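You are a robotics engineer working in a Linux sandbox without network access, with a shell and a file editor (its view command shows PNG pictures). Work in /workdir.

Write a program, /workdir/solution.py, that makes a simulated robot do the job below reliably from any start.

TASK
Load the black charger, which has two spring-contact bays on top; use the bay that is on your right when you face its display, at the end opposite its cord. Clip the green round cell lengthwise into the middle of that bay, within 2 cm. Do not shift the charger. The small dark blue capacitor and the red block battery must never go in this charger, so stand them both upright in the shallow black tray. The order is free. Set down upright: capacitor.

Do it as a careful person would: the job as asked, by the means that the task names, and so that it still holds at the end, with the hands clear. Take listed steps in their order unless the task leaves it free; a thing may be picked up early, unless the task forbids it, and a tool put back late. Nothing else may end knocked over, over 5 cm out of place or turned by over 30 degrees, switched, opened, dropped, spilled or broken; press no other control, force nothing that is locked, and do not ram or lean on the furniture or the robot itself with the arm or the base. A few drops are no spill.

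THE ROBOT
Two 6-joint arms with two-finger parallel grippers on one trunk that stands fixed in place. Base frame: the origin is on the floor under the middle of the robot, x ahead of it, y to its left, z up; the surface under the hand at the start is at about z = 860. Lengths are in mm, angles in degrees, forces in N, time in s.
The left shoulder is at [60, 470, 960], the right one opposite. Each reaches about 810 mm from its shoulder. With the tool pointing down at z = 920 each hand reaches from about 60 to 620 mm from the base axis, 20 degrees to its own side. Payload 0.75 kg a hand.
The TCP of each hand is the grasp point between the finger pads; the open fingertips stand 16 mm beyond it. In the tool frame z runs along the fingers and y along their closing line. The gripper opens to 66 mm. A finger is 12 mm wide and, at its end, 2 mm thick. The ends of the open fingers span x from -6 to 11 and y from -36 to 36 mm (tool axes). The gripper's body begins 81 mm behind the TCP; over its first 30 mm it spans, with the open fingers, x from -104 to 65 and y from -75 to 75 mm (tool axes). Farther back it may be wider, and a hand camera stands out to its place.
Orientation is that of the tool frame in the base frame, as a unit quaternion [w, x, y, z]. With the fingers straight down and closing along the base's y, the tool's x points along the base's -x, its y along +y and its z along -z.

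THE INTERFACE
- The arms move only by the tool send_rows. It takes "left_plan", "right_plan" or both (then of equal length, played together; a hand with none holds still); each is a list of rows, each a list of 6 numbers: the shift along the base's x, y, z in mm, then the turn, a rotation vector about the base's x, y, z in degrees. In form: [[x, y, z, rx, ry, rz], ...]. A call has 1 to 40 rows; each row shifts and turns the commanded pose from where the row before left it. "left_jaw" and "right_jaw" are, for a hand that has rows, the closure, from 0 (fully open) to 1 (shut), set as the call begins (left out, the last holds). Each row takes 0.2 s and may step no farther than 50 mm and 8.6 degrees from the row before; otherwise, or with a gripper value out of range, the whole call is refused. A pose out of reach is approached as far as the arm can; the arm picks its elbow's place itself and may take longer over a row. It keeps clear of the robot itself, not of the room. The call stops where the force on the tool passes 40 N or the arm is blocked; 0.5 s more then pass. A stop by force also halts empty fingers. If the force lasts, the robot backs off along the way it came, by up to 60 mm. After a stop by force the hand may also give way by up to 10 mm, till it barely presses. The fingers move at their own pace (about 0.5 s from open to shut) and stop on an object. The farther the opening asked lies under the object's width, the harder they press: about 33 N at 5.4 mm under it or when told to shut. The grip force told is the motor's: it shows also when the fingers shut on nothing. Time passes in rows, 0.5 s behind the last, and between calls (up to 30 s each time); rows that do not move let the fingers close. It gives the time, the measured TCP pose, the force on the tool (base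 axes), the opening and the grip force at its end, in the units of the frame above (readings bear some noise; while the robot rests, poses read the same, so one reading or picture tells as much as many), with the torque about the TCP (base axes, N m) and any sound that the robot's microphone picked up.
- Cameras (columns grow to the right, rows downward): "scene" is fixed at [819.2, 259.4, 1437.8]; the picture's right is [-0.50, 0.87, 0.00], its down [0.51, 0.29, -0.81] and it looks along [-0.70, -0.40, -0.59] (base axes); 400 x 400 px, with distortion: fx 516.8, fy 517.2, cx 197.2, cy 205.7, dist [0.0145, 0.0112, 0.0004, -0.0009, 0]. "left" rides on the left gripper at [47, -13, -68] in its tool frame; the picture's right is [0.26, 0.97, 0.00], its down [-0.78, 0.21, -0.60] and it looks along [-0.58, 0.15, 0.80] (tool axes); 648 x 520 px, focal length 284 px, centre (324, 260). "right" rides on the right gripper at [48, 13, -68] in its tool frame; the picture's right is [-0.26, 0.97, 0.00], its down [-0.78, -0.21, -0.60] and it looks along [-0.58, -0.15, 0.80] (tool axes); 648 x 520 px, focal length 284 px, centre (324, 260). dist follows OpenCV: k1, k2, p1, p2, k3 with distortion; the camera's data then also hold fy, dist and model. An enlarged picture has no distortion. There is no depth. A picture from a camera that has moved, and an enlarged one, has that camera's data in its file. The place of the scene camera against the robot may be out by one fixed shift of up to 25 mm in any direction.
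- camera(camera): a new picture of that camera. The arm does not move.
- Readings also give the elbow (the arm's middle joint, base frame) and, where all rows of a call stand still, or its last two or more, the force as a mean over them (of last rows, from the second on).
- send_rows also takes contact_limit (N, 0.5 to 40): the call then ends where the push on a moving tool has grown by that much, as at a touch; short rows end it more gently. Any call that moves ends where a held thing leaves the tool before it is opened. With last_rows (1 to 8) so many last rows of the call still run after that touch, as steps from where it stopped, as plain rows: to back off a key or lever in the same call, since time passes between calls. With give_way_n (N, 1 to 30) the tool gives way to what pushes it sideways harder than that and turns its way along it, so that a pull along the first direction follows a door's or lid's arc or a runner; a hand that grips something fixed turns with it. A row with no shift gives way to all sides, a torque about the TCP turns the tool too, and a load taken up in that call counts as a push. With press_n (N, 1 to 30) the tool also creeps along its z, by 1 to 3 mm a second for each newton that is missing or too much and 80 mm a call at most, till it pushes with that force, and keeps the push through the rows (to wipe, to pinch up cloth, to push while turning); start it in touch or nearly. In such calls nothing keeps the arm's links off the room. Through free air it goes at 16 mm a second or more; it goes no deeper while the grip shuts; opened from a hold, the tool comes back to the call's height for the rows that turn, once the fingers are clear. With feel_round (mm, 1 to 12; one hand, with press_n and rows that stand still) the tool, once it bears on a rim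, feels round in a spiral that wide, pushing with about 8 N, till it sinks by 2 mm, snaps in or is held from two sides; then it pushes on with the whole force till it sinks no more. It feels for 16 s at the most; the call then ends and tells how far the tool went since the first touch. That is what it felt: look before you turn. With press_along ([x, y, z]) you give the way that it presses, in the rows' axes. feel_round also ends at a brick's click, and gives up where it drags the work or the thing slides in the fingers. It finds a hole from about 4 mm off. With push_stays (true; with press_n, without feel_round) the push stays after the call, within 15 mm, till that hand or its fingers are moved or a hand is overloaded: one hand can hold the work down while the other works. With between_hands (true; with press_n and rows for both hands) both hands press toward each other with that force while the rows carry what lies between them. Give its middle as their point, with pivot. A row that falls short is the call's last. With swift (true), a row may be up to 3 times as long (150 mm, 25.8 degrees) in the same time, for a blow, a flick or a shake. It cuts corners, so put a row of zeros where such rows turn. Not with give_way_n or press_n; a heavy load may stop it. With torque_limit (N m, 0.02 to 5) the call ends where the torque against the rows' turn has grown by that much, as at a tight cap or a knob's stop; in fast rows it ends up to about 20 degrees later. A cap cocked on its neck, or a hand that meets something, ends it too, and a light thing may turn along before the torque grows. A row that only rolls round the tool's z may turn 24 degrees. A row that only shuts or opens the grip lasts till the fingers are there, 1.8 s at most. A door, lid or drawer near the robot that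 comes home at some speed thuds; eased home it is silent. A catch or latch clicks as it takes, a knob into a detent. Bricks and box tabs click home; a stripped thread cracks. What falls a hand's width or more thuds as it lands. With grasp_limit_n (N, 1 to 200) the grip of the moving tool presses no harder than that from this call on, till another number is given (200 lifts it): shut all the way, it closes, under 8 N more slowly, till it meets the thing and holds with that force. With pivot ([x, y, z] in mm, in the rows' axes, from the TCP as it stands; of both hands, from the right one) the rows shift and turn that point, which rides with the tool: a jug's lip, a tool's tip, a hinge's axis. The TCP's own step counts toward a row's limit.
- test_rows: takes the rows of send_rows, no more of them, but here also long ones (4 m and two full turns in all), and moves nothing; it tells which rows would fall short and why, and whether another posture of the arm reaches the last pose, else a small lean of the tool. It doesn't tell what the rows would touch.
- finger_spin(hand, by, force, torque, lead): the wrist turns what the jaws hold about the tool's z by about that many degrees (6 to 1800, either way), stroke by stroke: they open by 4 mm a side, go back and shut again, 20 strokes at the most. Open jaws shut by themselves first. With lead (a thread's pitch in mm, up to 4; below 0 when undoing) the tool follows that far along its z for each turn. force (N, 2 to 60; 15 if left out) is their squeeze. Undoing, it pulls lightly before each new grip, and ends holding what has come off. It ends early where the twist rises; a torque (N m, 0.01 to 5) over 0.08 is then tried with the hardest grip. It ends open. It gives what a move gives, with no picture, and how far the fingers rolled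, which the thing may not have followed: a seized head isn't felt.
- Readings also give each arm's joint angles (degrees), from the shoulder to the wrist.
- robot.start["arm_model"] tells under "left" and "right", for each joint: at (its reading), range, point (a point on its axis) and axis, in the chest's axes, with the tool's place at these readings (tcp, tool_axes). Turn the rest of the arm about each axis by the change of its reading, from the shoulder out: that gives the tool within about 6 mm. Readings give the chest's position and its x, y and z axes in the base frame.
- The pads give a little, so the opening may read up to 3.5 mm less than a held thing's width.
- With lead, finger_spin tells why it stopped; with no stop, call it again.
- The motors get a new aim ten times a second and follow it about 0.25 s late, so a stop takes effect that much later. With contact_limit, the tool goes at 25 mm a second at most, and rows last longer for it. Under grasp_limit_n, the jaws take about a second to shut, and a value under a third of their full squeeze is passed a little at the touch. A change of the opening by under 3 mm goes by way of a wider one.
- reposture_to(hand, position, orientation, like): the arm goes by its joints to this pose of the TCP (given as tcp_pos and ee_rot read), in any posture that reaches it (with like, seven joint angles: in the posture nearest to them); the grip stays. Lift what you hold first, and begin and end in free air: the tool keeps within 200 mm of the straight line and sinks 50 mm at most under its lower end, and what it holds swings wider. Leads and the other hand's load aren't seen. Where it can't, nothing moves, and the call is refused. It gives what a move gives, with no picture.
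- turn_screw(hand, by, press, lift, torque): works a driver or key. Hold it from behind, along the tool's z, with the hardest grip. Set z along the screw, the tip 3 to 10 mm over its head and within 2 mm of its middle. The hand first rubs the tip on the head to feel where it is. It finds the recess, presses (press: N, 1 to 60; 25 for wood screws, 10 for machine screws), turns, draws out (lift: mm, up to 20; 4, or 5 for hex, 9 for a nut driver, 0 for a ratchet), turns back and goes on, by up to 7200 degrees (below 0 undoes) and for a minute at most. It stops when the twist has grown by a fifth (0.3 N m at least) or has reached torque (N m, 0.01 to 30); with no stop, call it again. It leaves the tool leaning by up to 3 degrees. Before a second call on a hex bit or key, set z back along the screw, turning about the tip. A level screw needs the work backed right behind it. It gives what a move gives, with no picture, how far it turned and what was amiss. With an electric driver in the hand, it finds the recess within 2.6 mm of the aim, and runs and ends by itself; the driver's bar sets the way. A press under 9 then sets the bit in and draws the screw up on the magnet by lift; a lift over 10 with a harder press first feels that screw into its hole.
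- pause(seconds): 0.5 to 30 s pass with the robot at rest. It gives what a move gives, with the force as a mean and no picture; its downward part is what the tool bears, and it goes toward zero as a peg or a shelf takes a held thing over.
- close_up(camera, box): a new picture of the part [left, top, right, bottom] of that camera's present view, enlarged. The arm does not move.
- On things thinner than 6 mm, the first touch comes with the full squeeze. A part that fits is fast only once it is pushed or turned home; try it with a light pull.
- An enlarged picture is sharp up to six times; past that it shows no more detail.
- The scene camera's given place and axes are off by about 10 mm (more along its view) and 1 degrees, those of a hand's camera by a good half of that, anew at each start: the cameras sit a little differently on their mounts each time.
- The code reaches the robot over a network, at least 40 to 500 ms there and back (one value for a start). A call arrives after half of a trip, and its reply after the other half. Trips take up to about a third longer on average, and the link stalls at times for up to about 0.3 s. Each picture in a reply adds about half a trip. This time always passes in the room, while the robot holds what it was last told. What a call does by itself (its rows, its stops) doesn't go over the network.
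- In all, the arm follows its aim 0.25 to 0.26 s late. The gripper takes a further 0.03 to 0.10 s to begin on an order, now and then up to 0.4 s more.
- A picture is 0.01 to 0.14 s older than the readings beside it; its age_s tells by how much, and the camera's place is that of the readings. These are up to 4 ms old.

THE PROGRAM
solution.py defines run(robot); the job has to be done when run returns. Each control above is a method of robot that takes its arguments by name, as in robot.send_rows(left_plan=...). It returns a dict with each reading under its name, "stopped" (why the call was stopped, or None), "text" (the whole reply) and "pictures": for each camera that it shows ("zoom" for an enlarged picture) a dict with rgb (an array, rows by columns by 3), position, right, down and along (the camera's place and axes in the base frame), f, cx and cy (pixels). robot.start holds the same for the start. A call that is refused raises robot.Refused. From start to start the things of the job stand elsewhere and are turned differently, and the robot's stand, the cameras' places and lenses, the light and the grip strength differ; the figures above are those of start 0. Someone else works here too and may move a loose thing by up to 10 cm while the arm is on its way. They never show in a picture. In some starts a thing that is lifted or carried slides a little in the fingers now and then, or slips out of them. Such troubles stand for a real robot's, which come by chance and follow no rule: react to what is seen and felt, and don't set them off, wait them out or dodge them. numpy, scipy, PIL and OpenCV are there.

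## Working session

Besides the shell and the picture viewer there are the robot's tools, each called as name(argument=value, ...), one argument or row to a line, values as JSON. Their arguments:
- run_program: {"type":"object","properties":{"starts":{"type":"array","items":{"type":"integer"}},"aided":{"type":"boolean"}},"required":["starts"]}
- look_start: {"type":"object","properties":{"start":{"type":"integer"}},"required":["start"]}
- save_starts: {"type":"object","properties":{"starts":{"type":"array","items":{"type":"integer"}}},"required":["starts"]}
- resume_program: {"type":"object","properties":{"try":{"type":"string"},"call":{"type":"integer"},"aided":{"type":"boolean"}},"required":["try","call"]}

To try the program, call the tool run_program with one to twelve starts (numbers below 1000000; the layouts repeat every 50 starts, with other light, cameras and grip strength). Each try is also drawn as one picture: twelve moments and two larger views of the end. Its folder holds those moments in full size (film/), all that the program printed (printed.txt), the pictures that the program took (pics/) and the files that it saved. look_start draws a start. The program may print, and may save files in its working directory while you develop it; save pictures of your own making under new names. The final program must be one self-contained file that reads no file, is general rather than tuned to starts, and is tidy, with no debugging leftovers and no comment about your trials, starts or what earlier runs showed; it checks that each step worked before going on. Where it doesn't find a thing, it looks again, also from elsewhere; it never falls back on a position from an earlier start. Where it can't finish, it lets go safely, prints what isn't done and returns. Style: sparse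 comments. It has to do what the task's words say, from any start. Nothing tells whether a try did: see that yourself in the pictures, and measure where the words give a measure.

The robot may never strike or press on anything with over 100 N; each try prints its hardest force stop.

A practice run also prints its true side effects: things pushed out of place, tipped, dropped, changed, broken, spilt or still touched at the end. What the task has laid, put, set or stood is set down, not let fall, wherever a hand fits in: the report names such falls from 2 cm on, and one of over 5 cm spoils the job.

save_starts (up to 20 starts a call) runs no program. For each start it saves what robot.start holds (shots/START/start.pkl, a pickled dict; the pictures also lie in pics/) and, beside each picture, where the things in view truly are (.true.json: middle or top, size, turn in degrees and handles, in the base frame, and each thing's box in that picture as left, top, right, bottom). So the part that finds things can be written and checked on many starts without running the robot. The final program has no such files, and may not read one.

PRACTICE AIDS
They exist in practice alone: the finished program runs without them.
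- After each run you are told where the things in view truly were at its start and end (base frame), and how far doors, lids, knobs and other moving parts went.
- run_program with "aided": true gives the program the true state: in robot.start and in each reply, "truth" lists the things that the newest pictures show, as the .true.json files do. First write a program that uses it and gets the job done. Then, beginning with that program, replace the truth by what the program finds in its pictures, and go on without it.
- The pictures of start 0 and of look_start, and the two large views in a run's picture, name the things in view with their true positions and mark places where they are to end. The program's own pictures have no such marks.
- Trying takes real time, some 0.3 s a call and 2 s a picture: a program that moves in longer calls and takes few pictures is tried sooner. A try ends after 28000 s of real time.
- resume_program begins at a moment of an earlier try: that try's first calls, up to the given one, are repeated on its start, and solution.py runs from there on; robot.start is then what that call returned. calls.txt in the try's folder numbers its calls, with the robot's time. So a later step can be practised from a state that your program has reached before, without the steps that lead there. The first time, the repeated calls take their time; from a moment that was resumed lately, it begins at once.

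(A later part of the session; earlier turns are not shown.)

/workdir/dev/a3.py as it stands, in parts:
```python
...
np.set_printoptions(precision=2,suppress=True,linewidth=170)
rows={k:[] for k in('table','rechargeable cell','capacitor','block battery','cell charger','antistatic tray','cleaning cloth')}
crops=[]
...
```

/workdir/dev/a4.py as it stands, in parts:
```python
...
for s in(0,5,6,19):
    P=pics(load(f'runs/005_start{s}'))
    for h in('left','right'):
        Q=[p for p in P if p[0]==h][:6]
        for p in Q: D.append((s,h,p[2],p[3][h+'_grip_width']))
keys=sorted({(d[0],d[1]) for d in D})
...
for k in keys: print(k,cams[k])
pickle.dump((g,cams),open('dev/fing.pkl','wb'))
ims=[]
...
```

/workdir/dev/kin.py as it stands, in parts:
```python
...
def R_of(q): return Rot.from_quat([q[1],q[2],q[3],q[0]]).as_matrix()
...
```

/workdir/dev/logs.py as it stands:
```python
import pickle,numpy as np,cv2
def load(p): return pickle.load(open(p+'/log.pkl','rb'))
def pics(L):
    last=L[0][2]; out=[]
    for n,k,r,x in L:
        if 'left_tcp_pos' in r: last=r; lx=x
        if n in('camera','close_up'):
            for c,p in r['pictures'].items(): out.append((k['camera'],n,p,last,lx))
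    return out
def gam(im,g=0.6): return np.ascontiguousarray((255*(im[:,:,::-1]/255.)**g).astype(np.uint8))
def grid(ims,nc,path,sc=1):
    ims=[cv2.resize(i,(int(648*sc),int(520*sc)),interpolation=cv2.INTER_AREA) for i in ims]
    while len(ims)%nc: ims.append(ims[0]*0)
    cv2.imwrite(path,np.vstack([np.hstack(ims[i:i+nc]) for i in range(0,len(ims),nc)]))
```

View /workdir/dev/t.png

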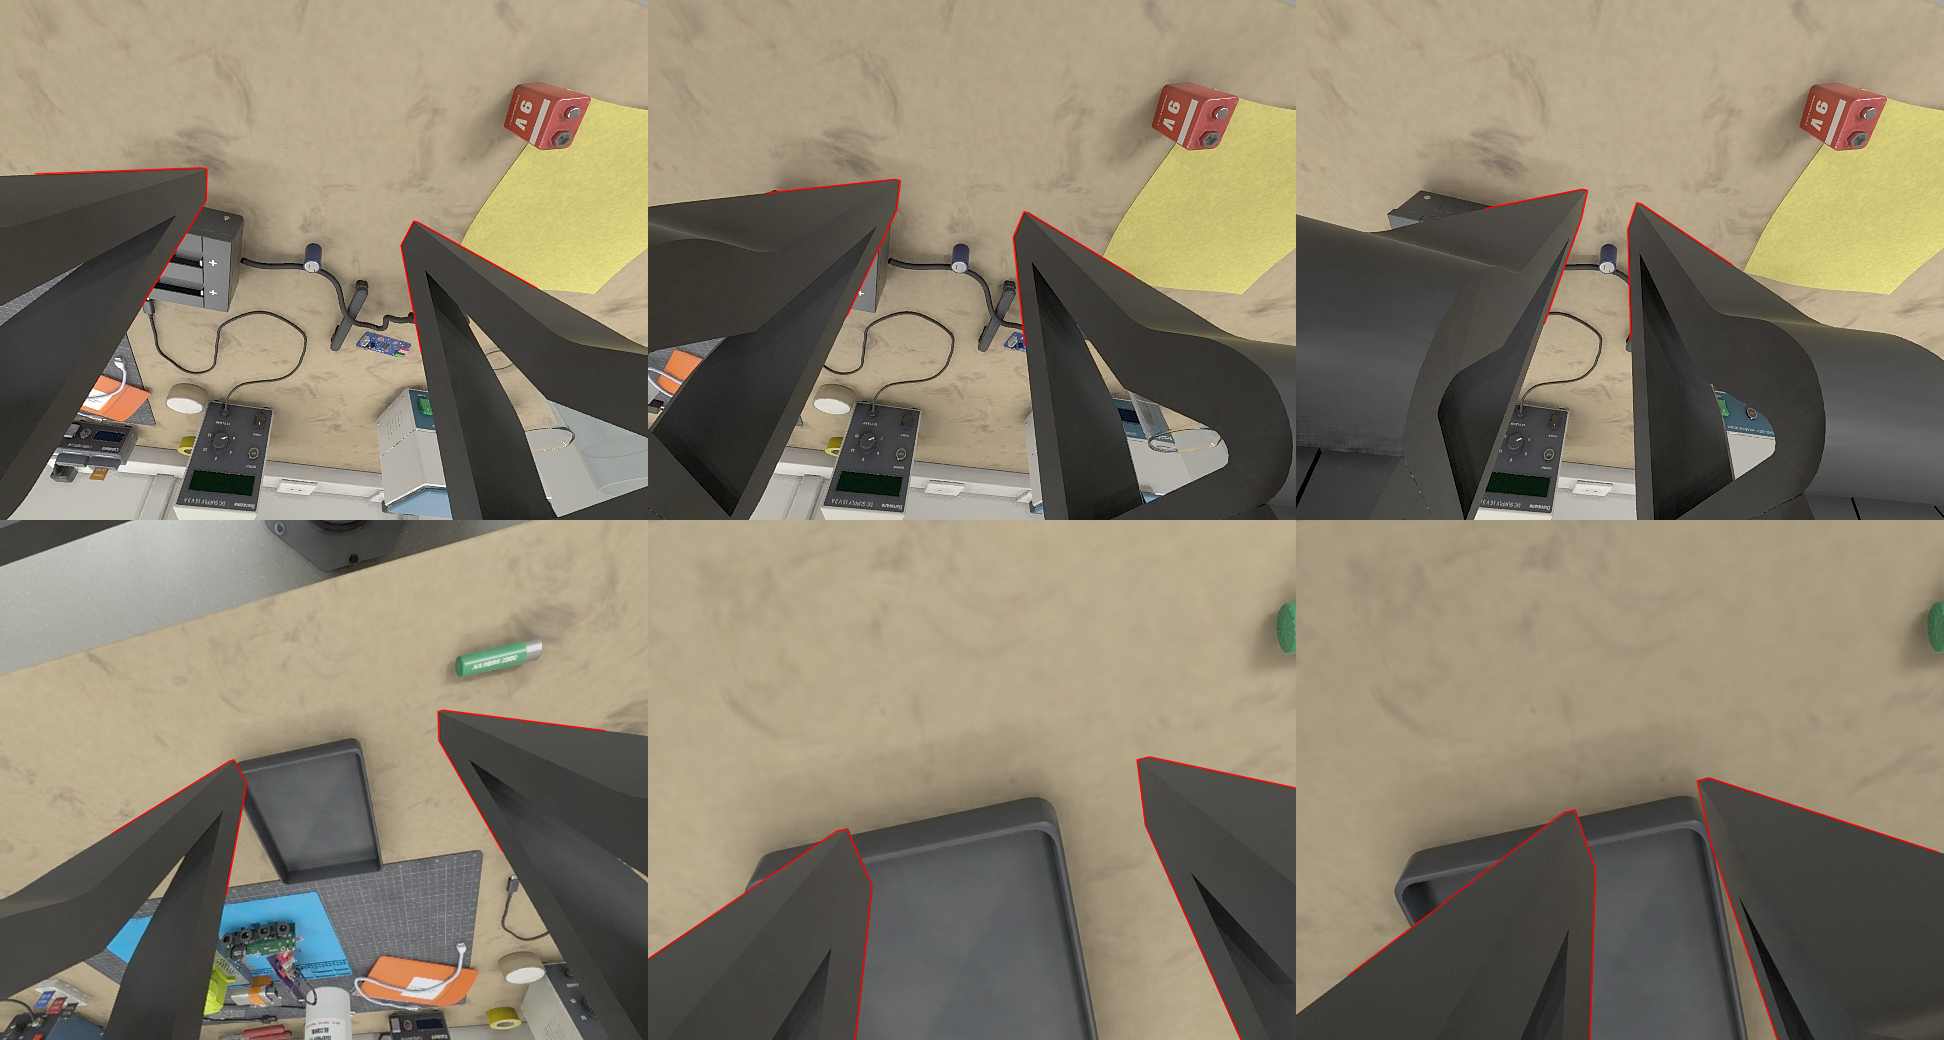

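```bash
cd /workdir; mkdir -p src; cat > src/10_geom.py <<'E'
"""Clips the green cell into the charger's right bay and stands the capacitor and the block battery in the tray."""
import itertools

import cv2
import numpy as np
from scipy.spatial.transform import Rotation

X, Y, Z = np.eye(3)
TABLE = 860.0
HANDS = ("left", "right")


class Trouble(Exception):
    pass


# ---------------------------------------------------------------- geometry

def unit(v):
    v = np.asarray(v, float)
    return v / np.maximum(np.linalg.norm(v, axis=-1, keepdims=True), 1e-12)


def turn(degrees):
    """Rotation matrix of a rotation vector in degrees."""
    v = np.radians(np.asarray(degrees, float))
    x, y, z = unit(v)
    angle, k = np.linalg.norm(v), np.array([[0, -z, y], [z, 0, -x], [-y, x, 0]])
    return np.eye(3) + np.sin(angle) * k + (1 - np.cos(angle)) * k @ k


def turn_of(matrix):
    return Rotation.from_matrix(matrix).as_rotvec(degrees=True)


def angle_between(a, b):
    return np.degrees(np.arccos(np.clip(unit(a) @ unit(b), -1, 1)))


def turn_between(a, b):
    return turn(unit(np.cross(a, b)) * angle_between(a, b))


def heading(v):
    return np.degrees(np.arctan2(v[1], v[0]))


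class Pose:
    def __init__(self, p=(0, 0, 0), R=np.eye(3)):
        self.p, self.R = np.array(p, float), np.array(R, float)

    def __matmul__(self, other):
        return Pose(self.R @ other.p + self.p, self.R @ other.R)

    def __call__(self, points):
        return np.asarray(points, float) @ self.R.T + self.p

    def inverse(self):
        return Pose(-self.R.T @ self.p, self.R.T)

    def moved(self, shift=(0, 0, 0), degrees=(0, 0, 0)):
        return Pose(self.p + shift, turn(degrees) @ self.R)

    def step_to(self, other):
        return np.r_[other.p - self.p, turn_of(other.R @ self.R.T)]


def box_corners(low, high):
    return np.array(list(itertools.product(*zip(low, high))), float)


def ring(radius, z, count=24):
    a = np.linspace(0, 2 * np.pi, count, endpoint=False)
    return np.c_[radius * np.cos(a), radius * np.sin(a), np.full(count, z)]


def rounded_rectangle(half_x, half_y, radius, z):
    arc = ring(radius, z, 16) @ turn(Z * 11.25).T
    return arc + np.sign(arc) * [half_x - radius, half_y - radius, 0]

E
cat > src/20_view.py <<'E'

# ---------------------------------------------------------------- pictures

TABLE_TINT = np.exp([0.16, 0.0, -0.30])
MIXES = {"tan": (3.0, 0, -3.0), "grey": (-3.0, 0, 3.0), "green": (-2.0, 2.0, 0), "red": (2.0, -2.0, 0),
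         "blue": (-2.2, 0, 2.2), "light": (0.33, 0.33, 0.33)}


def table_colour(rgb):
    """Median colour of the tan bench top in a picture."""
    log = np.log(rgb[::3, ::3].astype(np.float32) + 6)
    a, b = log[..., 0] - log[..., 1], log[..., 1] - log[..., 2]
    tan = (a > 0.02) & (a < 0.35) & (b > 0.14) & (b < 0.55) & (log[..., 1] > 4.2)
    return np.exp(np.median(log[tan], axis=0)) if tan.mean() > 0.03 else None


class View:
    """A picture, white-balanced on the bench top, with its camera's pose."""

    def __init__(self, picture, pose, table):
        self.pose, self.f = pose, picture["f"]
        self.centre = np.array([picture["cx"], picture["cy"]], float)
        rgb = picture["rgb"]
        if "dist" in picture:
            lens = np.array([[self.f, 0, self.centre[0]], [0, self.f, self.centre[1]], [0, 0, 1]])
            rgb = cv2.undistort(rgb, lens, np.array(picture["dist"], float))
        seen = table_colour(rgb)
        level = table[1] if seen is None else seen[1]
        gain = TABLE_TINT * table[1] / table / level
        self.rgb = (cv2.GaussianBlur(rgb.astype(np.float32), (0, 0), 0.8) + 6) * gain.astype(np.float32)
        self.size = np.array(rgb.shape[1::-1])
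        self.hidden = np.zeros(rgb.shape[:2], np.uint8)

    def project(self, points):
        v = (np.asarray(points, float) - self.pose.p) @ self.pose.R
        return v[..., :2] / np.maximum(v[..., 2:], 1.0) * self.f + self.centre

    def ray(self, pixels):
        v = (np.asarray(pixels, float) - self.centre) / self.f
        return np.concatenate([v, np.ones_like(v[..., :1])], axis=-1) @ self.pose.R.T

    def on_level(self, pixels, z):
        ray = self.ray(pixels)
        return self.pose.p + ray * (z - self.pose.p[2]) / np.minimum(ray[..., 2:], -1e-3)

    def scale(self, point):
        """Pixels per mm at a point."""
        return self.f / max((point - self.pose.p) @ self.pose.R[:, 2], 1.0)

    def channel(self, name):
        return self.rgb @ np.float32(MIXES[name])

    def mask(self, name):
        red, green, blue = np.moveaxis(np.log(self.rgb), -1, 0)
        a, b = red - green, green - blue
        return {"green": lambda: (a < -0.2) & (b > 0.08) & (b < 0.75),
                "red": lambda: (a > 0.55) & (b < 0.55),
                "blue": lambda: (b < -0.14) & (a > -0.22) & (a < 0.15) & (green < -0.35),
                "grey": lambda: ((a + b < 0.24) | (green < -0.95)) & (a < 0.3) & (a > -0.15) & (b > -0.2),
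                "bench": lambda: (a > -0.02) & (a < 0.4) & (a + b > 0.24) & (green > -0.9)}[name]()

    def sample(self, image, pixels, outside=np.nan):
        xy = np.float32(pixels - 0.5)
        return cv2.remap(np.float32(image), xy[..., 0], xy[..., 1], cv2.INTER_LINEAR, borderValue=outside)

    def sees(self, points):
        pixels = self.project(np.atleast_2d(points))
        return self.sample(self.hidden, pixels[None], 1)[0] == 0

    def fill(self, image, points, margin=0.0):
        hull = cv2.convexHull(np.int32(np.clip(self.project(points), -4000, 4000)))
        cv2.fillConvexPoly(image, hull, 1)
        if margin >= 0.5:
            cv2.polylines(image, [hull], True, 1, int(2 * margin))
        return image

    def hide(self, points, margin=0.0):
        self.fill(self.hidden, points, margin)

    def level_grid(self, low, high, z, step):
        x, y = np.meshgrid(np.arange(low[0], high[0], step), np.arange(low[1], high[1], step))
        return np.dstack([x, y, np.full_like(x, z, dtype=float)])


def along(a, b, channel, inside, spacing=3.0, trim=1.0):
    """Sample points on a straight edge; the channel is high towards `inside`, or has any step if that is None."""
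    a, b = np.array(a, float), np.array(b, float)
    length, way = np.linalg.norm(b - a), unit(b - a)
    count = max(1, round((length - 2 * trim) / spacing))
    return [(a + way * (trim + (length - 2 * trim) * (i + 0.5) / count), way, channel, inside) for i in range(count)]


def outline(points, eye, channel, spacing=3.0):
    """Sample points on the outline of a convex body as seen from `eye`."""
    middle = points.mean(axis=0)
    view = (points - eye) @ turn_between(Z, unit(middle - eye))
    hull = points[cv2.convexHull(np.float32(1000 * view[:, :2] / view[:, 2:]), returnPoints=False)[:, 0]]
    return [sample for a, b in zip(hull, np.roll(hull, 1, axis=0)) for sample in along(a, b, channel, middle, spacing, 0)]


def find_edges(view, pose, samples, reach, least):
    """For each sample, the nearest strong step across its edge: model points, normals, pixels found, number visible."""
    points, ways = (np.array([s[i] for s in samples]) for i in (0, 1))
    signed = np.array([s[3] is not None for s in samples])
    inside = np.array([s[0] if s[3] is None else s[3] for s in samples])
    channels = np.array([s[2] for s in samples])
    pixels = view.project(pose(points))
    normals = unit(view.project(pose(points + 0.1 * ways)) - pixels) @ [[0, -1], [1, 0]]
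    normals[np.sum(normals * (view.project(pose(points + 0.02 * (inside - points))) - pixels), axis=1) > 0] *= -1
    offsets = np.arange(-reach - 2, reach + 2.01, 0.5)
    lines = pixels[:, None] + offsets[None, :, None] * normals[:, None]
    profile = np.zeros(lines.shape[:2], np.float32)
    for name in set(channels):
        profile[channels == name] = view.sample(view.channel(name), lines[channels == name])
    profile[view.sample(view.hidden, lines, 1) > 0] = np.nan
    steps, offsets = profile[:, :-6] - profile[:, 6:], offsets[3:-3]
    visible = np.isfinite(steps[:, len(offsets) // 2])
    steps = np.nan_to_num(np.where(signed[:, None], steps, np.abs(steps)))
    score = np.sqrt(np.maximum(steps, 0)) * (1 - 0.4 * (offsets / offsets[-1]) ** 2)
    best = score.argmax(axis=1)
    peak = steps[np.arange(len(best)), best]
    weight = np.maximum(steps - 0.6 * peak[:, None], 0) * (np.abs(offsets - offsets[best, None]) <= 2.5)
    found = pixels + normals * (weight @ offsets / np.maximum(weight.sum(axis=1), 1e-9))[:, None]
    good = visible & (peak > least) & (best > 0) & (best < len(offsets) - 1)
    return points[good], normals[good], found[good], visible.sum()


class Fit:
    def __init__(self, pose, share=0.0, count=0, information=np.zeros((6, 6))):
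        self.pose, self.share, self.count, self.information = pose, share, count, information


def fit_edges(view, pose, model, spread, reaches, least=0.1):
    """Moves a model onto the picture's edges; `spread` is the doubt in its pose (mm, degrees), `reaches` in mm."""
    start, prior = pose, np.diag(1 / np.square(spread)) if np.ndim(spread) == 1 else np.linalg.inv(spread)
    for reach in reaches:
        reach = max(reach * view.scale(pose.p), 2.0)
        points, normals, found, visible = find_edges(view, pose, model(pose.inverse()(view.pose.p)), reach, least)
        if len(points) < 8:
            return Fit(start)
        for width in (max(reach / share, 1.0) for share in (1.5, 2, 3, 4, 4)):
            def miss(trial):
                return np.sum((view.project(trial(points)) - found) * normals, axis=1)
            error = miss(pose)
            slopes = np.array([miss(pose.moved(d[:3], d[3:])) - error for d in 0.01 * np.eye(6)]).T / 0.01
            weight = 1 / (1 + (error / width) ** 2) ** 2 / (2 * width) ** 2
            information = slopes.T @ (slopes * weight[:, None])
            step = -np.linalg.solve(information + prior, slopes.T @ (weight * error) + prior @ start.step_to(pose))
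            pose = pose.moved(step[:3], step[3:])
    count = int(np.sum(np.abs(error) < max(1.5, 0.35 * view.scale(pose.p))))
    return Fit(pose, count / max(visible, 1), count, information)

E
cat > dev/charger.py <<'E'
DIM=dict(tx=41.8,ty=47.8,tz=-0.3,bx=41.6,by=47.6,br=3.0,bz=-46,py=34.6,pl=3.0,pw=0.6,xi=9,xo=26,ez=-0.2,lx=42,ly=48,lz=-10)
def charger_body(D=DIM):
    return np.vstack([box_corners((-D['tx'], -D['ty'], D['tz']), (D['tx'], D['ty'], D['tz'])),box_corners((-D['lx'], -D['ly'], D['lz']), (D['lx'], D['ly'], D['lz'])), rounded_rectangle(D['bx'], D['by'], D['br'], D['bz'])])
def charger_outline(eye,D=DIM):
    return outline(charger_body(D), eye, "grey", 4.0)
def plus_edges(D=DIM):
    samples=[]
    for x in (-17.5, 17.5):
        mark = np.array([x, D['py'], 0])
        for k in range(4):
            arm, side = turn(Z * 90 * k)[:, :2].T
            for s in (-1, 1):
                samples += along(mark + arm * 1.1 + s * D['pw'] * side, mark + arm * 2.7 + s * D['pw'] * side, "light", mark + 2 * arm, 0.8, 0)
            samples.append((mark + D['pl'] * arm, side, "light", mark))
    return samples
def charger_edges(eye,D=DIM):
    samples = charger_outline(eye,D)+plus_edges(D)
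    for x, out in ((-D['xo'], -1), (-D['xi'], 1), (D['xi'], -1), (D['xo'], 1)):
        if (eye[0]-x)*out<-0.12*eye[2]:
            samples += along((x, -23, D['ez']), (x, 23, D['ez']), "light", np.array([x + 9 * out, 0, 0]), 4.0)
    return samples

def charger_candidates(view, low, high, count=4):
    """Places where the top view matches a grey box with two white marks."""
    step = 2.0
    grid = view.level_grid(low, high, TABLE + 46, step)
    pixels = view.project(grid)
    known = view.sample(view.hidden, pixels, 1) == 0
    grey = view.sample(view.mask("grey"), pixels, 0)
    size = int(3.5 * view.scale(grid[known].mean(axis=0) if known.any() else grid[0, 0])) * 2 + 1
    light = view.channel("light")
    marks = np.clip(cv2.morphologyEx(light, cv2.MORPH_TOPHAT, np.ones((size, size), np.uint8)) * 2, 0, 1)
    marks = view.sample(cv2.dilate(marks, np.ones((size, size), np.uint8)), pixels, 0) * known
    grey = np.float32((2 * grey - 1) * known)
    u, v = np.meshgrid(*[np.arange(-42, 43) * step] * 2)
    hits = []
    for yaw in range(0, 360, 6):
        c, s = np.cos(np.radians(yaw)), np.sin(np.radians(yaw))
        x, y = c * u + s * v, c * v - s * u
        edge = np.maximum(np.abs(x) - 42, np.abs(y) - 48)
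        body = np.float32((edge < 0) / np.sum(edge < 0) - 0.7*((edge > 2) & (edge < 18)) / np.sum((edge > 2) & (edge < 18)))
        spots = np.float32(np.hypot(np.abs(x) - 17.5, y - 34.6) < 3)
        blank = np.float32((np.abs(x) < 34) & (np.abs(y + 39) < 4))
        score = cv2.filter2D(grey, -1, body, borderType=cv2.BORDER_CONSTANT) + cv2.filter2D(np.float32(marks), -1, 0.7*(spots / spots.sum()-blank/blank.sum()), borderType=cv2.BORDER_CONSTANT)
        at = np.unravel_index(score.argmax(), score.shape)
        hits.append((score[at], Pose(grid[at], turn(Z * yaw))))
    best=[]
    for score,pose in sorted(hits,key=lambda h:-h[0]):
        if all(np.abs(pose.step_to(b)).max()>11 for b in best): best.append(pose)
    return best[:count]
E
cat > dev/a5.py <<'E'
import sys,time,json; sys.path.insert(0,'dev')
from logs import *
for f in('src/10_geom.py','src/20_view.py','dev/charger.py'): exec(open(f).read())
np.set_printoptions(precision=2,suppress=True,linewidth=170)
from kin import R_of
g,cams=pickle.load(open('dev/fing.pkl','rb'))
def mount(s,h):
    k=1 if h=='left' else -1
    A=np.array([[0.256*k,0.967,0],[-0.776,0.206*k,-0.597],[-0.577,0.153*k,0.802]]).T
    return Pose([47.3+3,-12.6*k,-68.1],Rotation.from_matrix(A).as_matrix()).moved(cams[s,h][:3],cams[s,h][3:])
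def finger(w,s):
    P=[(3+5+0.194*h,y,16-h) for h in(0,60) for y in(0.1*h,1.6+0.457*h)]+[(3-5-0.353*h,y,16-h) for h in(0,60) for y in(0.1*h,1.6+0.457*h)]
    return (np.array(P)+[0,w/2,0])*[1,s,1]
def draw(im,view,pose,samples,col=(0,0,255)):
    for u in view.project(pose([s[0] for s in samples])):
        cv2.circle(im,tuple(((u-.5)*16).astype(int)),24,col,-1,cv2.LINE_AA,4)
if __name__=='__main__':
  out=[];ims=[]
  for s in(0,5,6,19):
    L=load(f'runs/005_start{s}'); P=pics(L); S=L[0][2]
    C=np.array([t for t in S['truth'] if t['name']=='cell charger'][0]['centre'])+[0,0,23]
    for h in('left','right'):
        tc=table_colour(S['pictures'][h]['rgb'])
        for p in [p for p in P if p[0]==h][8:]:
            r=p[3]; tool=Pose(r[h+'_tcp_pos'],R_of(r[h+'_ee_rot'])); v=View(p[2],tool@mount(s,h),tc)
            for k in(1,-1): v.hide(tool(finger(r[h+'_grip_width'],k)),4)
            fits=[]
            for c in charger_candidates(v,C-130,C+130,3):
                f=fit_edges(v,c,charger_outline,[15,15,15,4,4,8],[12,8,4]); f=fit_edges(v,f.pose,charger_edges,[15,15,15,4,4,8],[3,2,1,0.6,0.5]); fits.append(f)
            f=max(fits,key=lambda f:f.count)
            true=Pose(C)@f.pose.inverse()@tool
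            out.append(dict(s=s,h=h,tool=(tool.p,tool.R),true=(true.p,true.R),q=p[4][h],share=f.share,count=f.count,info=f.information,C=C,ch=(f.pose.p,f.pose.R)))
            im=gam(p[2]['rgb']); draw(im,v,f.pose,charger_edges(f.pose.inverse()(v.pose.p))); cv2.putText(im,'%d %s %.2f %d'%(s,h,f.share,f.count),(5,30),0,1,(0,255,255),2); ims.append(im)
            if s==0 or f.share<0.6: print(s,h,'%.2f'%f.share,f.count,tool.p,tool.step_to(true))
  pickle.dump(out,open('dev/err.pkl','wb'))
  grid(ims[::10],4,'dev/t.png',0.75)
E
time python3 dev/a5.py
```

```text
0 left 0.19 26 [ 357.7  238.2 1013.2] [  24.83 -346.39   -1.69    1.64   -0.75  137.41]
0 left 0.79 130 [ 416.8  110.8 1070.5] [-2.25 -3.39  6.85 -1.36  2.15 -2.99]
0 left 0.51 90 [ 324.8  198.3 1032.6] [ 224.76 -302.8     7.52    0.29   -3.95  179.35]
0 left 0.56 100 [ 299.2   76.  1096.6] [-41.16   2.77 -26.83  -0.99  -6.03  -2.91]
0 left 0.59 91 [ 441.6  185.5 1068.8] [ -21.88 -274.31    5.     -1.96   -6.9   177.72]
0 left 0.45 80 [ 269.4  135.5 1052.2] [-24.61   5.37  -2.05  -0.62  -0.18  -0.89]
0 left 0.59 92 [ 288.3  207.1 1080.1] [ 290.36 -334.26   15.76   -8.23   -4.64  176.88]
0 left 0.54 87 [ 300.2  167.4 1105.1] [-40.17  -7.09 -10.23  -0.07  -3.73  -0.83]
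0 left 0.77 112 [ 428.3  113.  1074.7] [-5.02 -2.77  6.8  -1.34  1.01 -3.06]
0 left 0.72 98 [ 422.1  221.  1073. ] [  14.67 -336.88   13.52   -0.91   -5.36  178.06]
0 left 0.42 72 [ 280.6  162.4 1046.4] [ 322.21 -233.98   -1.6    -0.35   -1.27  179.09]
0 left 0.77 120 [ 424.1  163.7 1103.5] [ -1.66 -10.79  12.91  -0.11   1.65  -3.07]
0 left 0.58 102 [ 311.9  193.  1084.6] [ 238.15 -294.94   16.76   -5.37   -5.36  178.08]
0 left 0.90 158 [ 385.4  122.9 1076.7] [-3.87 -0.98  8.41 -1.9   2.57 -2.18]
0 left 0.75 123 [ 347.2  100.2 1001.4] [-4.07  2.44 13.68 -1.82  4.35 -0.69]
0 left 0.53 92 [ 320.6  149.  1112.7] [-31.14  -2.72  -0.95  -0.6   -1.42  -1.84]
0 left 0.69 119 [ 373.9  231.9 1091.6] [ 112.4  -374.62    1.97   -2.42   -8.87  177.41]
0 left 0.52 80 [ 299.8   44.7 1064.5] [-26.9   10.83 -12.61  -2.61  -1.83  -4.67]
0 left 0.36 64 [ 282.9  186.6 1020.6] [ 318.22 -277.62  -14.52    5.64   -1.21  179.91]
0 left 0.57 101 [ 330.8  246.8 1082.8] [ 206.13 -401.87   14.15   -1.45   -5.07  178.66]
0 right 0.34 51 [ 335.9 -134.6 1019.1] [22.07 32.68 13.76 -1.11  0.51 -0.9 ]
0 right 0.89 143 [ 413.   -63.8 1042.2] [-4.19  6.97  4.5   4.73 -1.21 -2.65]
0 right 0.47 79 [ 331.9  -24.7 1004. ] [-29.39  11.85 -13.81   5.58  -7.91  -0.34]
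0 right 0.37 51 [358.4 -56.2 986.8] [129.23  47.87   4.61  -1.47   0.09  79.44]
0 right 0.26 35 [ 289.8 -137.8 1009.5] [229.48  64.42   5.43  -2.57  -1.52  71.08]
0 right 0.93 151 [ 343.5 -142.1 1120. ] [ 1.44  1.13 11.89  4.35  0.33 -3.21]
0 right 0.55 96 [ 309.7   25.2 1031.1] [-32.     7.72 -14.26   6.29  -7.1    1.18]
0 right 0.94 149 [ 409.1 -130.3 1071.4] [-0.8   1.76  6.94  5.09 -0.84 -2.75]
0 right 0.33 49 [ 275.7 -141.5 1073.7] [305.85 306.1  -17.1    7.13  -0.5  171.95]
0 right 0.53 95 [ 273.5   46.7 1030. ] [-31.88  16.03 -19.97   4.82  -6.65  -0.24]
5 left 0.14 19 [ 356.9  187.5 1011.1] [ -41.02 -263.71    2.74    1.11    1.06   98.87]
5 left 0.53 94 [ 321.3  152.4 1039.6] [ 232.72 -309.23   11.89    1.69    2.04 -176.1 ]
5 left 0.45 79 [ 269.2   86.8 1050.4] [-23.79   4.51   0.26  -1.51  -0.23   3.13]
5 left 0.57 81 [ 287.9  154.1 1078.4] [-23.53   3.21  12.92  -0.64   0.68   3.2 ]
5 left 0.43 72 [ 279.9  111.2 1048.6] [-29.09  -1.38 -16.55  -1.29  -4.21   3.74]
5 left 0.59 95 [345.4  49.5 998. ] [-12.58  -2.73   8.79   0.47   0.66   4.42]
5 left 0.34 61 [ 283.4  137.1 1018.2] [ 316.04 -279.28  -13.66   -5.26    3.05 -176.42]
5 left 0.55 97 [ 331.8  195.  1074.1] [ 207.33 -397.36   13.15    2.6     3.44 -176.88]
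5 left 0.23 33 [ 334.2  187.6 1020.9] [ -38.79 -274.98   -4.32   -1.59   -0.47   94.92]
5 left 0.46 81 [ 262.9   71.5 1048.4] [-28.49 -11.29  -3.05   0.53  -1.59   5.45]
5 left 0.52 80 [ 288.6  133.8 1028.8] [ 294.06 -269.19   28.55    7.59   -1.03 -174.74]
5 right 0.31 49 [ 385.3 -163.1 1120.6] [  70.59  325.14   16.91    6.6    -0.45 -178.12]
5 right 0.27 38 [ 277.7 -104.5 1029.5] [ 279.47  181.29  -19.96   -6.      3.48 -179.58]
5 right 0.40 49 [ 288.9  -52.9 1000.5] [200.23 -66.53   1.45   0.91   0.16  94.96]
5 right 0.22 23 [ 347.6 -170.8 1029.8] [227.76 110.92  -6.28   0.16   0.22  94.03]
6 left 0.16 21 [ 357.4  188.1 1010.8] [ -67.07 -239.77    6.11   -1.55   -0.75   86.97]
6 left 0.46 77 [ 321.1  153.5 1037.1] [ 214.54 -312.33    1.49    5.06   -3.09  177.37]
6 left 0.42 60 [ 268.7   85.1 1049.5] [  97.4  -213.17  -13.73    1.26   -3.71   88.16]
6 left 0.39 50 [ 286.9  156.  1075.7] [   1.55 -266.92   -7.28    0.06   -2.57   88.17]
6 left 0.32 46 [ 279.7  113.  1048.3] [  38.82 -226.7   -14.31   -1.27   -5.98   83.63]
6 left 0.58 98 [ 305.7  145.8 1089.3] [ 247.62 -299.51   12.41    3.08   -1.42  179.2 ]
6 left 0.53 81 [345.5  49.4 996.7] [172.64 -93.38   7.     5.36  -1.12 178.9 ]
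6 left 0.58 102 [ 375.6  179.2 1082. ] [ 6.54 17.02 -4.44 -3.14 -2.21 -1.32]
6 left 0.16 24 [ 283.4  137.4 1017.2] [   1.28 -197.76    8.33    2.09   -0.3    60.49]
6 left 0.55 98 [ 332.3  196.  1071.7] [ 194.3  -397.62   14.63    2.21    0.69  179.66]
6 left 0.24 33 [ 334.6  188.1 1020.3] [ -33.67 -256.6    -6.73    0.97   -2.71   87.48]
6 left 0.39 56 [ 263.3   72.7 1045.6] [ 112.15 -206.44  -11.6     1.31   -3.3    88.65]
6 left 0.24 35 [ 287.7  133.8 1027.1] [ 262.37 -262.22   -4.91    5.44   -1.21  172.71]
6 right 0.31 44 [ 384.1 -163.2 1120.5] [ 61.95 276.1   11.91  -7.92  -2.87 177.41]
6 right 0.45 59 [ 287.9  -56.1 1000.2] [103.59 168.49 -12.92   1.24  -3.91 -89.06]
6 right 0.28 35 [ 345.9 -171.  1032.5] [165.72 281.42  13.72  -1.17  -2.55 175.66]
6 right 0.34 52 [ 278.1 -192.2 1087.1] [16.38 41.56 21.78 -3.69 -0.37  1.92]
6 right 0.40 57 [ 320.7 -171.5 1057.7] [-4.2  40.89 -2.73  0.07 -4.51 -2.68]
19 left 0.25 37 [ 405.7  288.  1010.7] [ 151.86 -331.08    3.28    0.94    0.24  176.  ]
19 left 0.46 81 [ 372.7  249.6 1029. ] [ 220.23 -312.56    8.01    0.23    0.81  176.46]
19 left 0.55 98 [ 348.6  126.1 1092.8] [-33.3    1.09 -19.03   1.87  -8.24  -2.83]
19 left 0.44 77 [ 317.9  187.9 1052.4] [-17.85   5.75  -0.92   2.02  -3.44  -2.86]
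19 left 0.53 82 [ 336.6  258.1 1077.8] [-7.21 13.63 12.93  1.27  0.64 -3.42]
19 left 0.41 72 [ 328.8  213.5 1042.9] [-16.45   8.78  -0.71   1.61  -3.04  -3.3 ]
19 left 0.59 104 [ 354.5  246.4 1087.6] [ 5.1  15.79 11.61 -0.34  1.75 -4.  ]
19 left 0.40 71 [ 333.1  237.2 1020. ] [ 306.65 -289.71   -3.06    4.48    0.94  175.86]
19 right 0.59 84 [ 379.    23.9 1012.3] [-18.45  -2.82 -13.63  -1.66  -5.98   0.99]
19 right 0.31 50 [ 379.3  -11.3 1060.5] [ 188.79  237.28  -18.2    -0.86   -4.72 -173.56]
real	1m34.770s
user	1m34.056s
sys	0m0.700s
```

View /workdir/dev/t.png

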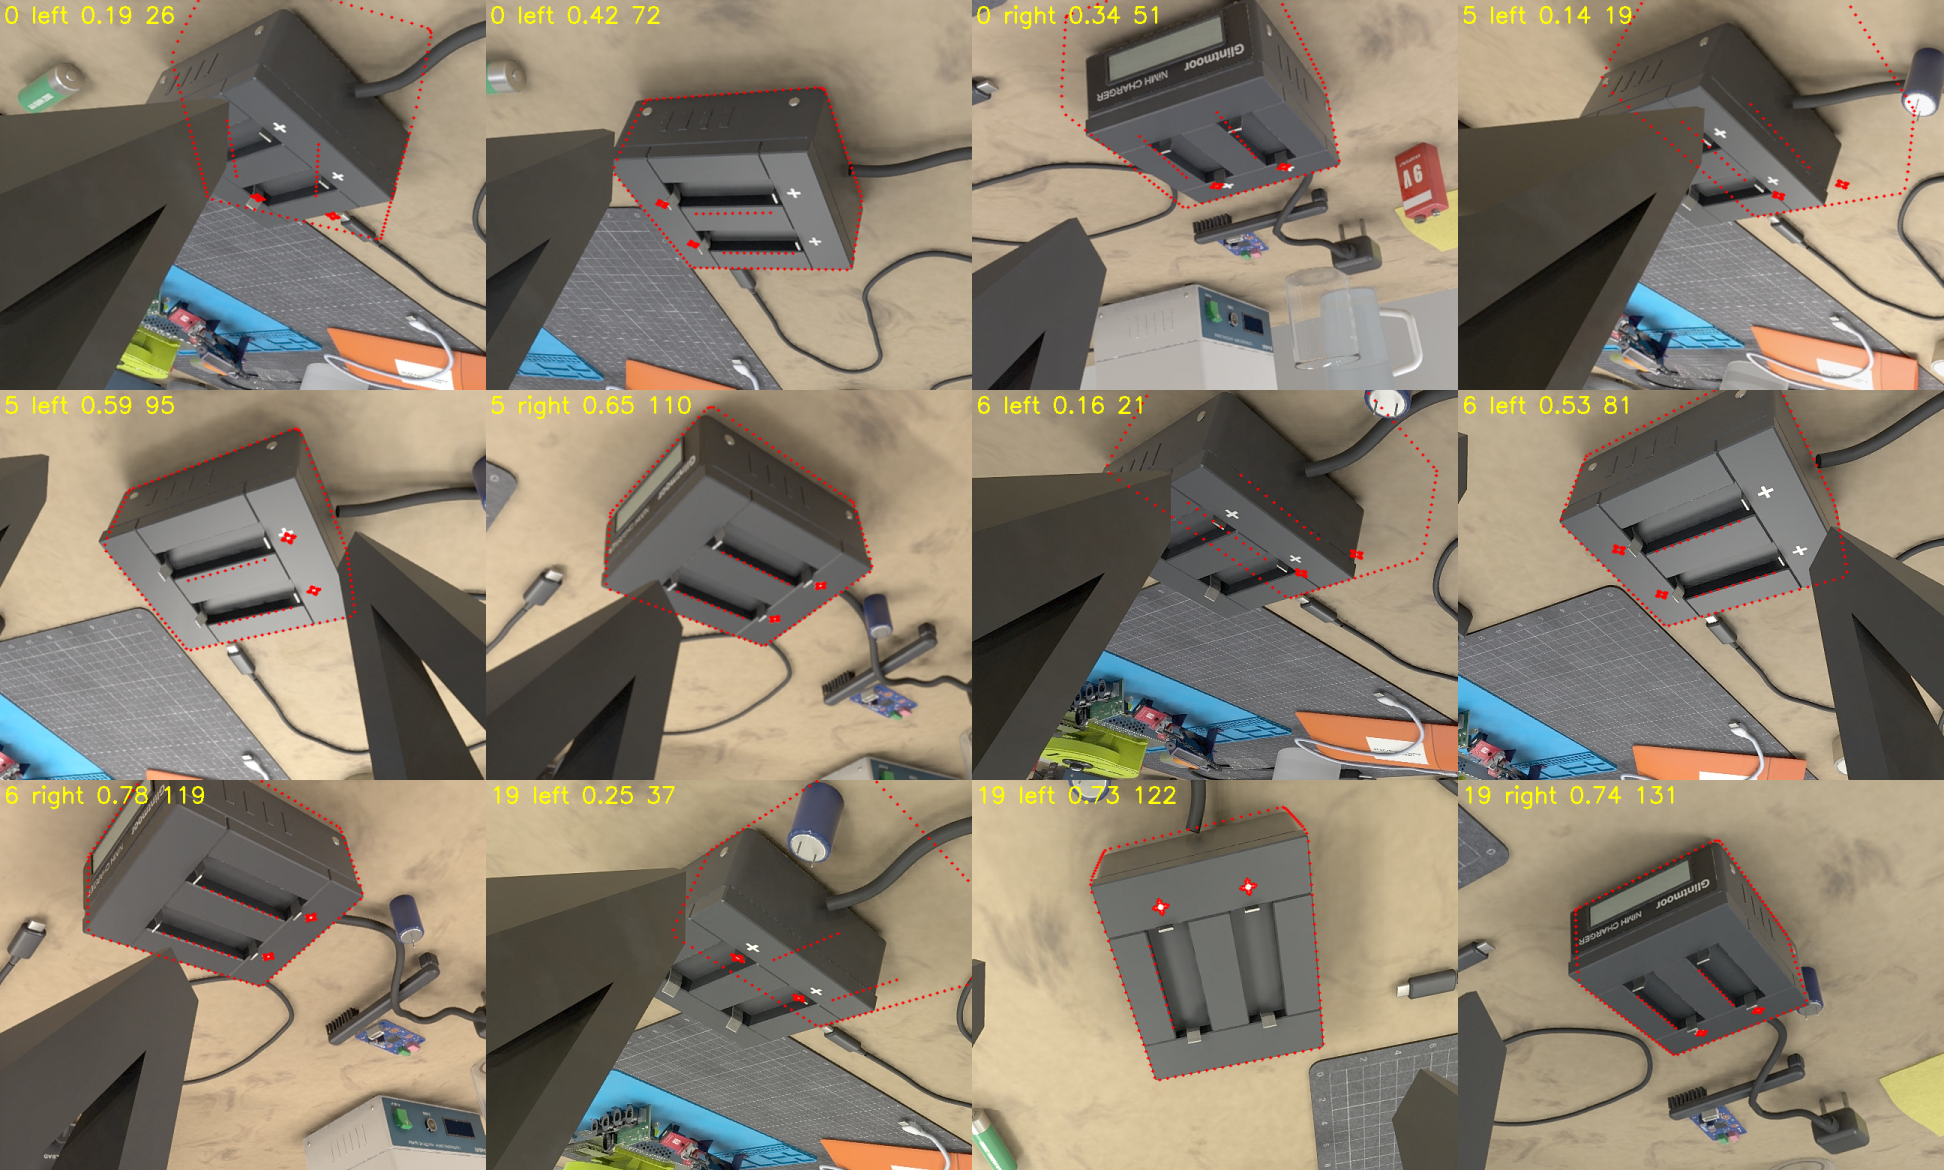

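```bash
cd /workdir; python3 - <<'E'
s=open('dev/charger.py').read()
s=s[:s.index('def charger_candidates')]+'''
def charger_candidates(view, level, count=4):
    """Poses in which two white marks of the right size and spacing lie on a grey box."""
    size = int(1.6 * view.scale(view.on_level(view.size / 2, level))) * 2 + 3
    light = view.channel("light")
    ground = cv2.morphologyEx(light, cv2.MORPH_OPEN, np.ones((size, size), np.uint8))
    white = (light - ground > 0.3) & (light > 1.45 * ground) & (light > 0.7) & (view.hidden == 0) & (np.abs(view.channel("red")) < 0.7)
    _, labels, stats, centres = cv2.connectedComponentsWithStats(np.uint8(white))
    grey = np.where(view.hidden, np.nan, view.mask("grey"))
    marks = []
    for (left, top, width, height, area), centre in zip(stats[1:], centres[1:] + 0.5):
        point = view.on_level(centre, level)
        scale = view.scale(point)
        if 3.0 < max(width, height) / scale < 11 and 3 < area / scale ** 2 < 40:
            if np.nanmean(np.r_[0, view.sample(grey, view.project(point + ring(6, 0))[None])[0]]) > 0.75:
                marks.append(point)
    top = view.level_grid((-36, -42), (37, 43), 0, 12).reshape(-1, 3)
    hits = []
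    for a, b in itertools.permutations(marks[:40], 2):
        gap = np.linalg.norm(b - a)
        if 28 < gap < 43:
            middle = view.pose.p + ((a + b) / 2 - view.pose.p) * 35 / gap
            pose = Pose(middle, turn(Z * heading(b - a))) @ Pose(-Y * DIM['py'])
            inside = view.sample(grey, view.project(pose(top))[None])
            if np.nanmean(np.r_[0, inside[0]]) > 0.8:
                body = view.fill(np.zeros_like(view.hidden), pose(charger_body()))
                rim = view.fill(np.zeros_like(view.hidden), pose(charger_body()), 8 * view.scale(middle)) > body
                hits.append((np.nanmean(grey[body > 0]) - np.nanmean(np.r_[1, grey[rim]]), pose))
    return [pose for _, pose in sorted(hits, key=lambda hit: -hit[0])[:count]]
'''
open('dev/charger.py','w').write(s)
s=open('dev/a5.py').read()
s=s.replace("charger_candidates(v,C-130,C+130,3)","charger_candidates(v,906,4)")
s=s.replace("f=fit_edges(v,c,charger_outline,[15,15,15,4,4,8],[12,8,4]); f=fit_edges(v,f.pose,charger_edges,[15,15,15,4,4,8],[3,2,1,0.6,0.5])","f=fit_edges(v,c,charger_edges,[5,5,5,4,4,4],[5,4,3,2,1,0.6,0.5])")
s=s.replace("            f=max(fits,key","            if not fits: print('none',s,h); continue\n            f=max(fits,key").replace("if s==0 or f.share<0.6","if f.share<0.6 or abs(tool.step_to(true)).max()>25")
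open('dev/a5.py','w').write(s)
E
time python3 dev/a5.py
```

```text
0 left 0.56 82 [ 357.7  238.2 1013.2] [-6.76 -8.23  7.43 -0.67 -0.25  2.16]
0 left 0.50 89 [ 324.8  198.3 1032.6] [ -5.73 -10.5    0.8   -1.09  -0.06   1.08]
0 left 0.51 89 [ 269.4  135.5 1052.2] [  0.08 -10.03 -16.62   0.29   0.09   0.5 ]
0 left 0.58 93 [ 300.2  167.4 1105.1] [-10.44 -13.27 -14.18   0.16  -0.11  -0.66]
0 left 0.52 86 [ 280.6  162.4 1046.4] [  0.43  -9.16 -16.83   0.3    0.12   0.76]
0 left 0.54 89 [ 347.2  100.2 1001.4] [-2.16 -4.85 -3.95 -0.76  0.07  0.34]
0 left 0.59 92 [ 299.8   44.7 1064.5] [ -1.29   7.1  -18.29  -1.27   1.05  -2.97]
0 left 0.47 83 [ 282.9  186.6 1020.6] [  0.4  -12.18 -10.52  -0.23   0.33   1.6 ]
5 left 0.52 76 [ 356.9  187.5 1011.1] [ -8.54 -13.25   5.07   0.13   0.25   6.3 ]
5 left 0.50 89 [ 321.3  152.4 1039.6] [ -7.   -15.36  -1.86   0.18  -0.3    5.38]
5 left 0.50 89 [ 269.2   86.8 1050.4] [  1.07 -12.36 -15.48  -0.39  -0.18   4.69]
5 left 0.52 87 [ 279.9  111.2 1048.6] [ -0.26 -10.51 -13.11  -0.75  -0.04   4.45]
5 left 0.49 86 [ 306.6  145.4 1091.5] [-10.01 -14.78  -3.06   0.09  -0.34   4.29]
5 left 0.47 84 [ 283.4  137.1 1018.2] [  0.3  -16.26 -10.53  -0.42  -0.04   5.91]
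5 left 0.54 95 [ 331.8  195.  1074.1] [-12.58 -20.67   6.78   1.18  -0.18   5.51]
5 left 0.47 69 [ 334.2  187.6 1020.9] [ -5.78 -16.53  -1.14  -0.4   -0.06   6.09]
5 left 0.49 87 [ 262.9   71.5 1048.4] [  2.38  -6.88 -16.16  -1.04  -0.18   3.93]
5 left 0.49 75 [ 288.6  133.8 1028.8] [ -3.   -17.52  -6.66   0.23  -0.24   5.56]
5 right 0.49 62 [ 385.3 -163.1 1120.6] [  86.19  348.3    -0.44   -1.02    0.71 -178.88]
none 5 right
none 5 right
none 5 right
5 right 0.58 94 [ 290.5   31.3 1005.2] [-5.21 -1.2   8.04 -1.54 -1.19  1.16]
6 left 0.58 98 [ 321.1  153.5 1037.1] [-3.41 -2.58 22.03  1.55 -0.92  0.03]
6 left 0.69 111 [ 268.7   85.1 1049.5] [-9.51  1.36 28.46 -1.92 -0.55 -2.3 ]
6 left 0.77 117 [ 286.9  156.  1075.7] [-2.42  2.76 25.43 -1.3  -0.85 -1.57]
6 left 0.64 113 [ 279.7  113.  1048.3] [-10.53   1.35  28.6   -1.89  -0.58  -2.32]
6 left 0.65 109 [ 283.4  137.4 1017.2] [-9.7   7.1  25.96 -2.   -0.44 -3.11]
6 left 0.71 125 [ 263.3   72.7 1045.6] [-11.92  -0.83  30.36  -2.06  -0.42  -1.96]
6 left 0.52 81 [ 287.7  133.8 1027.1] [ 0.48 26.36 12.86 -3.87 -0.69 -2.83]
6 right 0.56 81 [ 384.1 -163.2 1120.5] [ 87.69 339.39   2.09   2.47   5.79 179.79]
6 right 0.38 63 [ 287.9  -56.1 1000.2] [-11.9    5.47  18.26   4.88   1.01   3.45]
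6 right 0.20 22 [ 345.9 -171.  1032.5] [-128.09 -215.16   18.51    0.48   -0.36   34.01]
19 left 0.55 83 [ 405.7  288.  1010.7] [-3.09  4.04  7.85  1.81  0.49 -2.37]
19 left 0.59 102 [ 328.8  213.5 1042.9] [-0.05  3.87  5.33  1.72  0.26 -3.02]
19 left 0.52 92 [ 333.1  237.2 1020. ] [-0.03  4.21  3.    1.42 -0.03 -2.95]
19 right 0.36 56 [ 379.    23.9 1012.3] [ 4.63 11.9  -6.68 -2.12 -0.22  0.31]
19 right 0.50 80 [408.7  -4.4 979.8] [-11.18  -1.85   5.65  -2.44  -0.19  -0.96]
19 right 0.55 97 [ 338.3  -87.8 1004.6] [ 7.54 -8.74 -0.95  0.18  0.9   2.78]
19 right 0.59 88 [ 324.5  -89.8 1069.3] [ 10.79 -16.17  -3.39   2.41   1.59   3.84]
19 right 0.59 104 [ 363.8  -76.2 1049.2] [ 2.57 -2.87  0.75 -0.62  1.01  2.07]
19 right 0.39 57 [ 379.3  -11.3 1060.5] [ 197.11  233.41  -16.16    1.56    0.04 -177.88]
real	0m49.504s
user	0m48.751s
sys	0m0.762s
```

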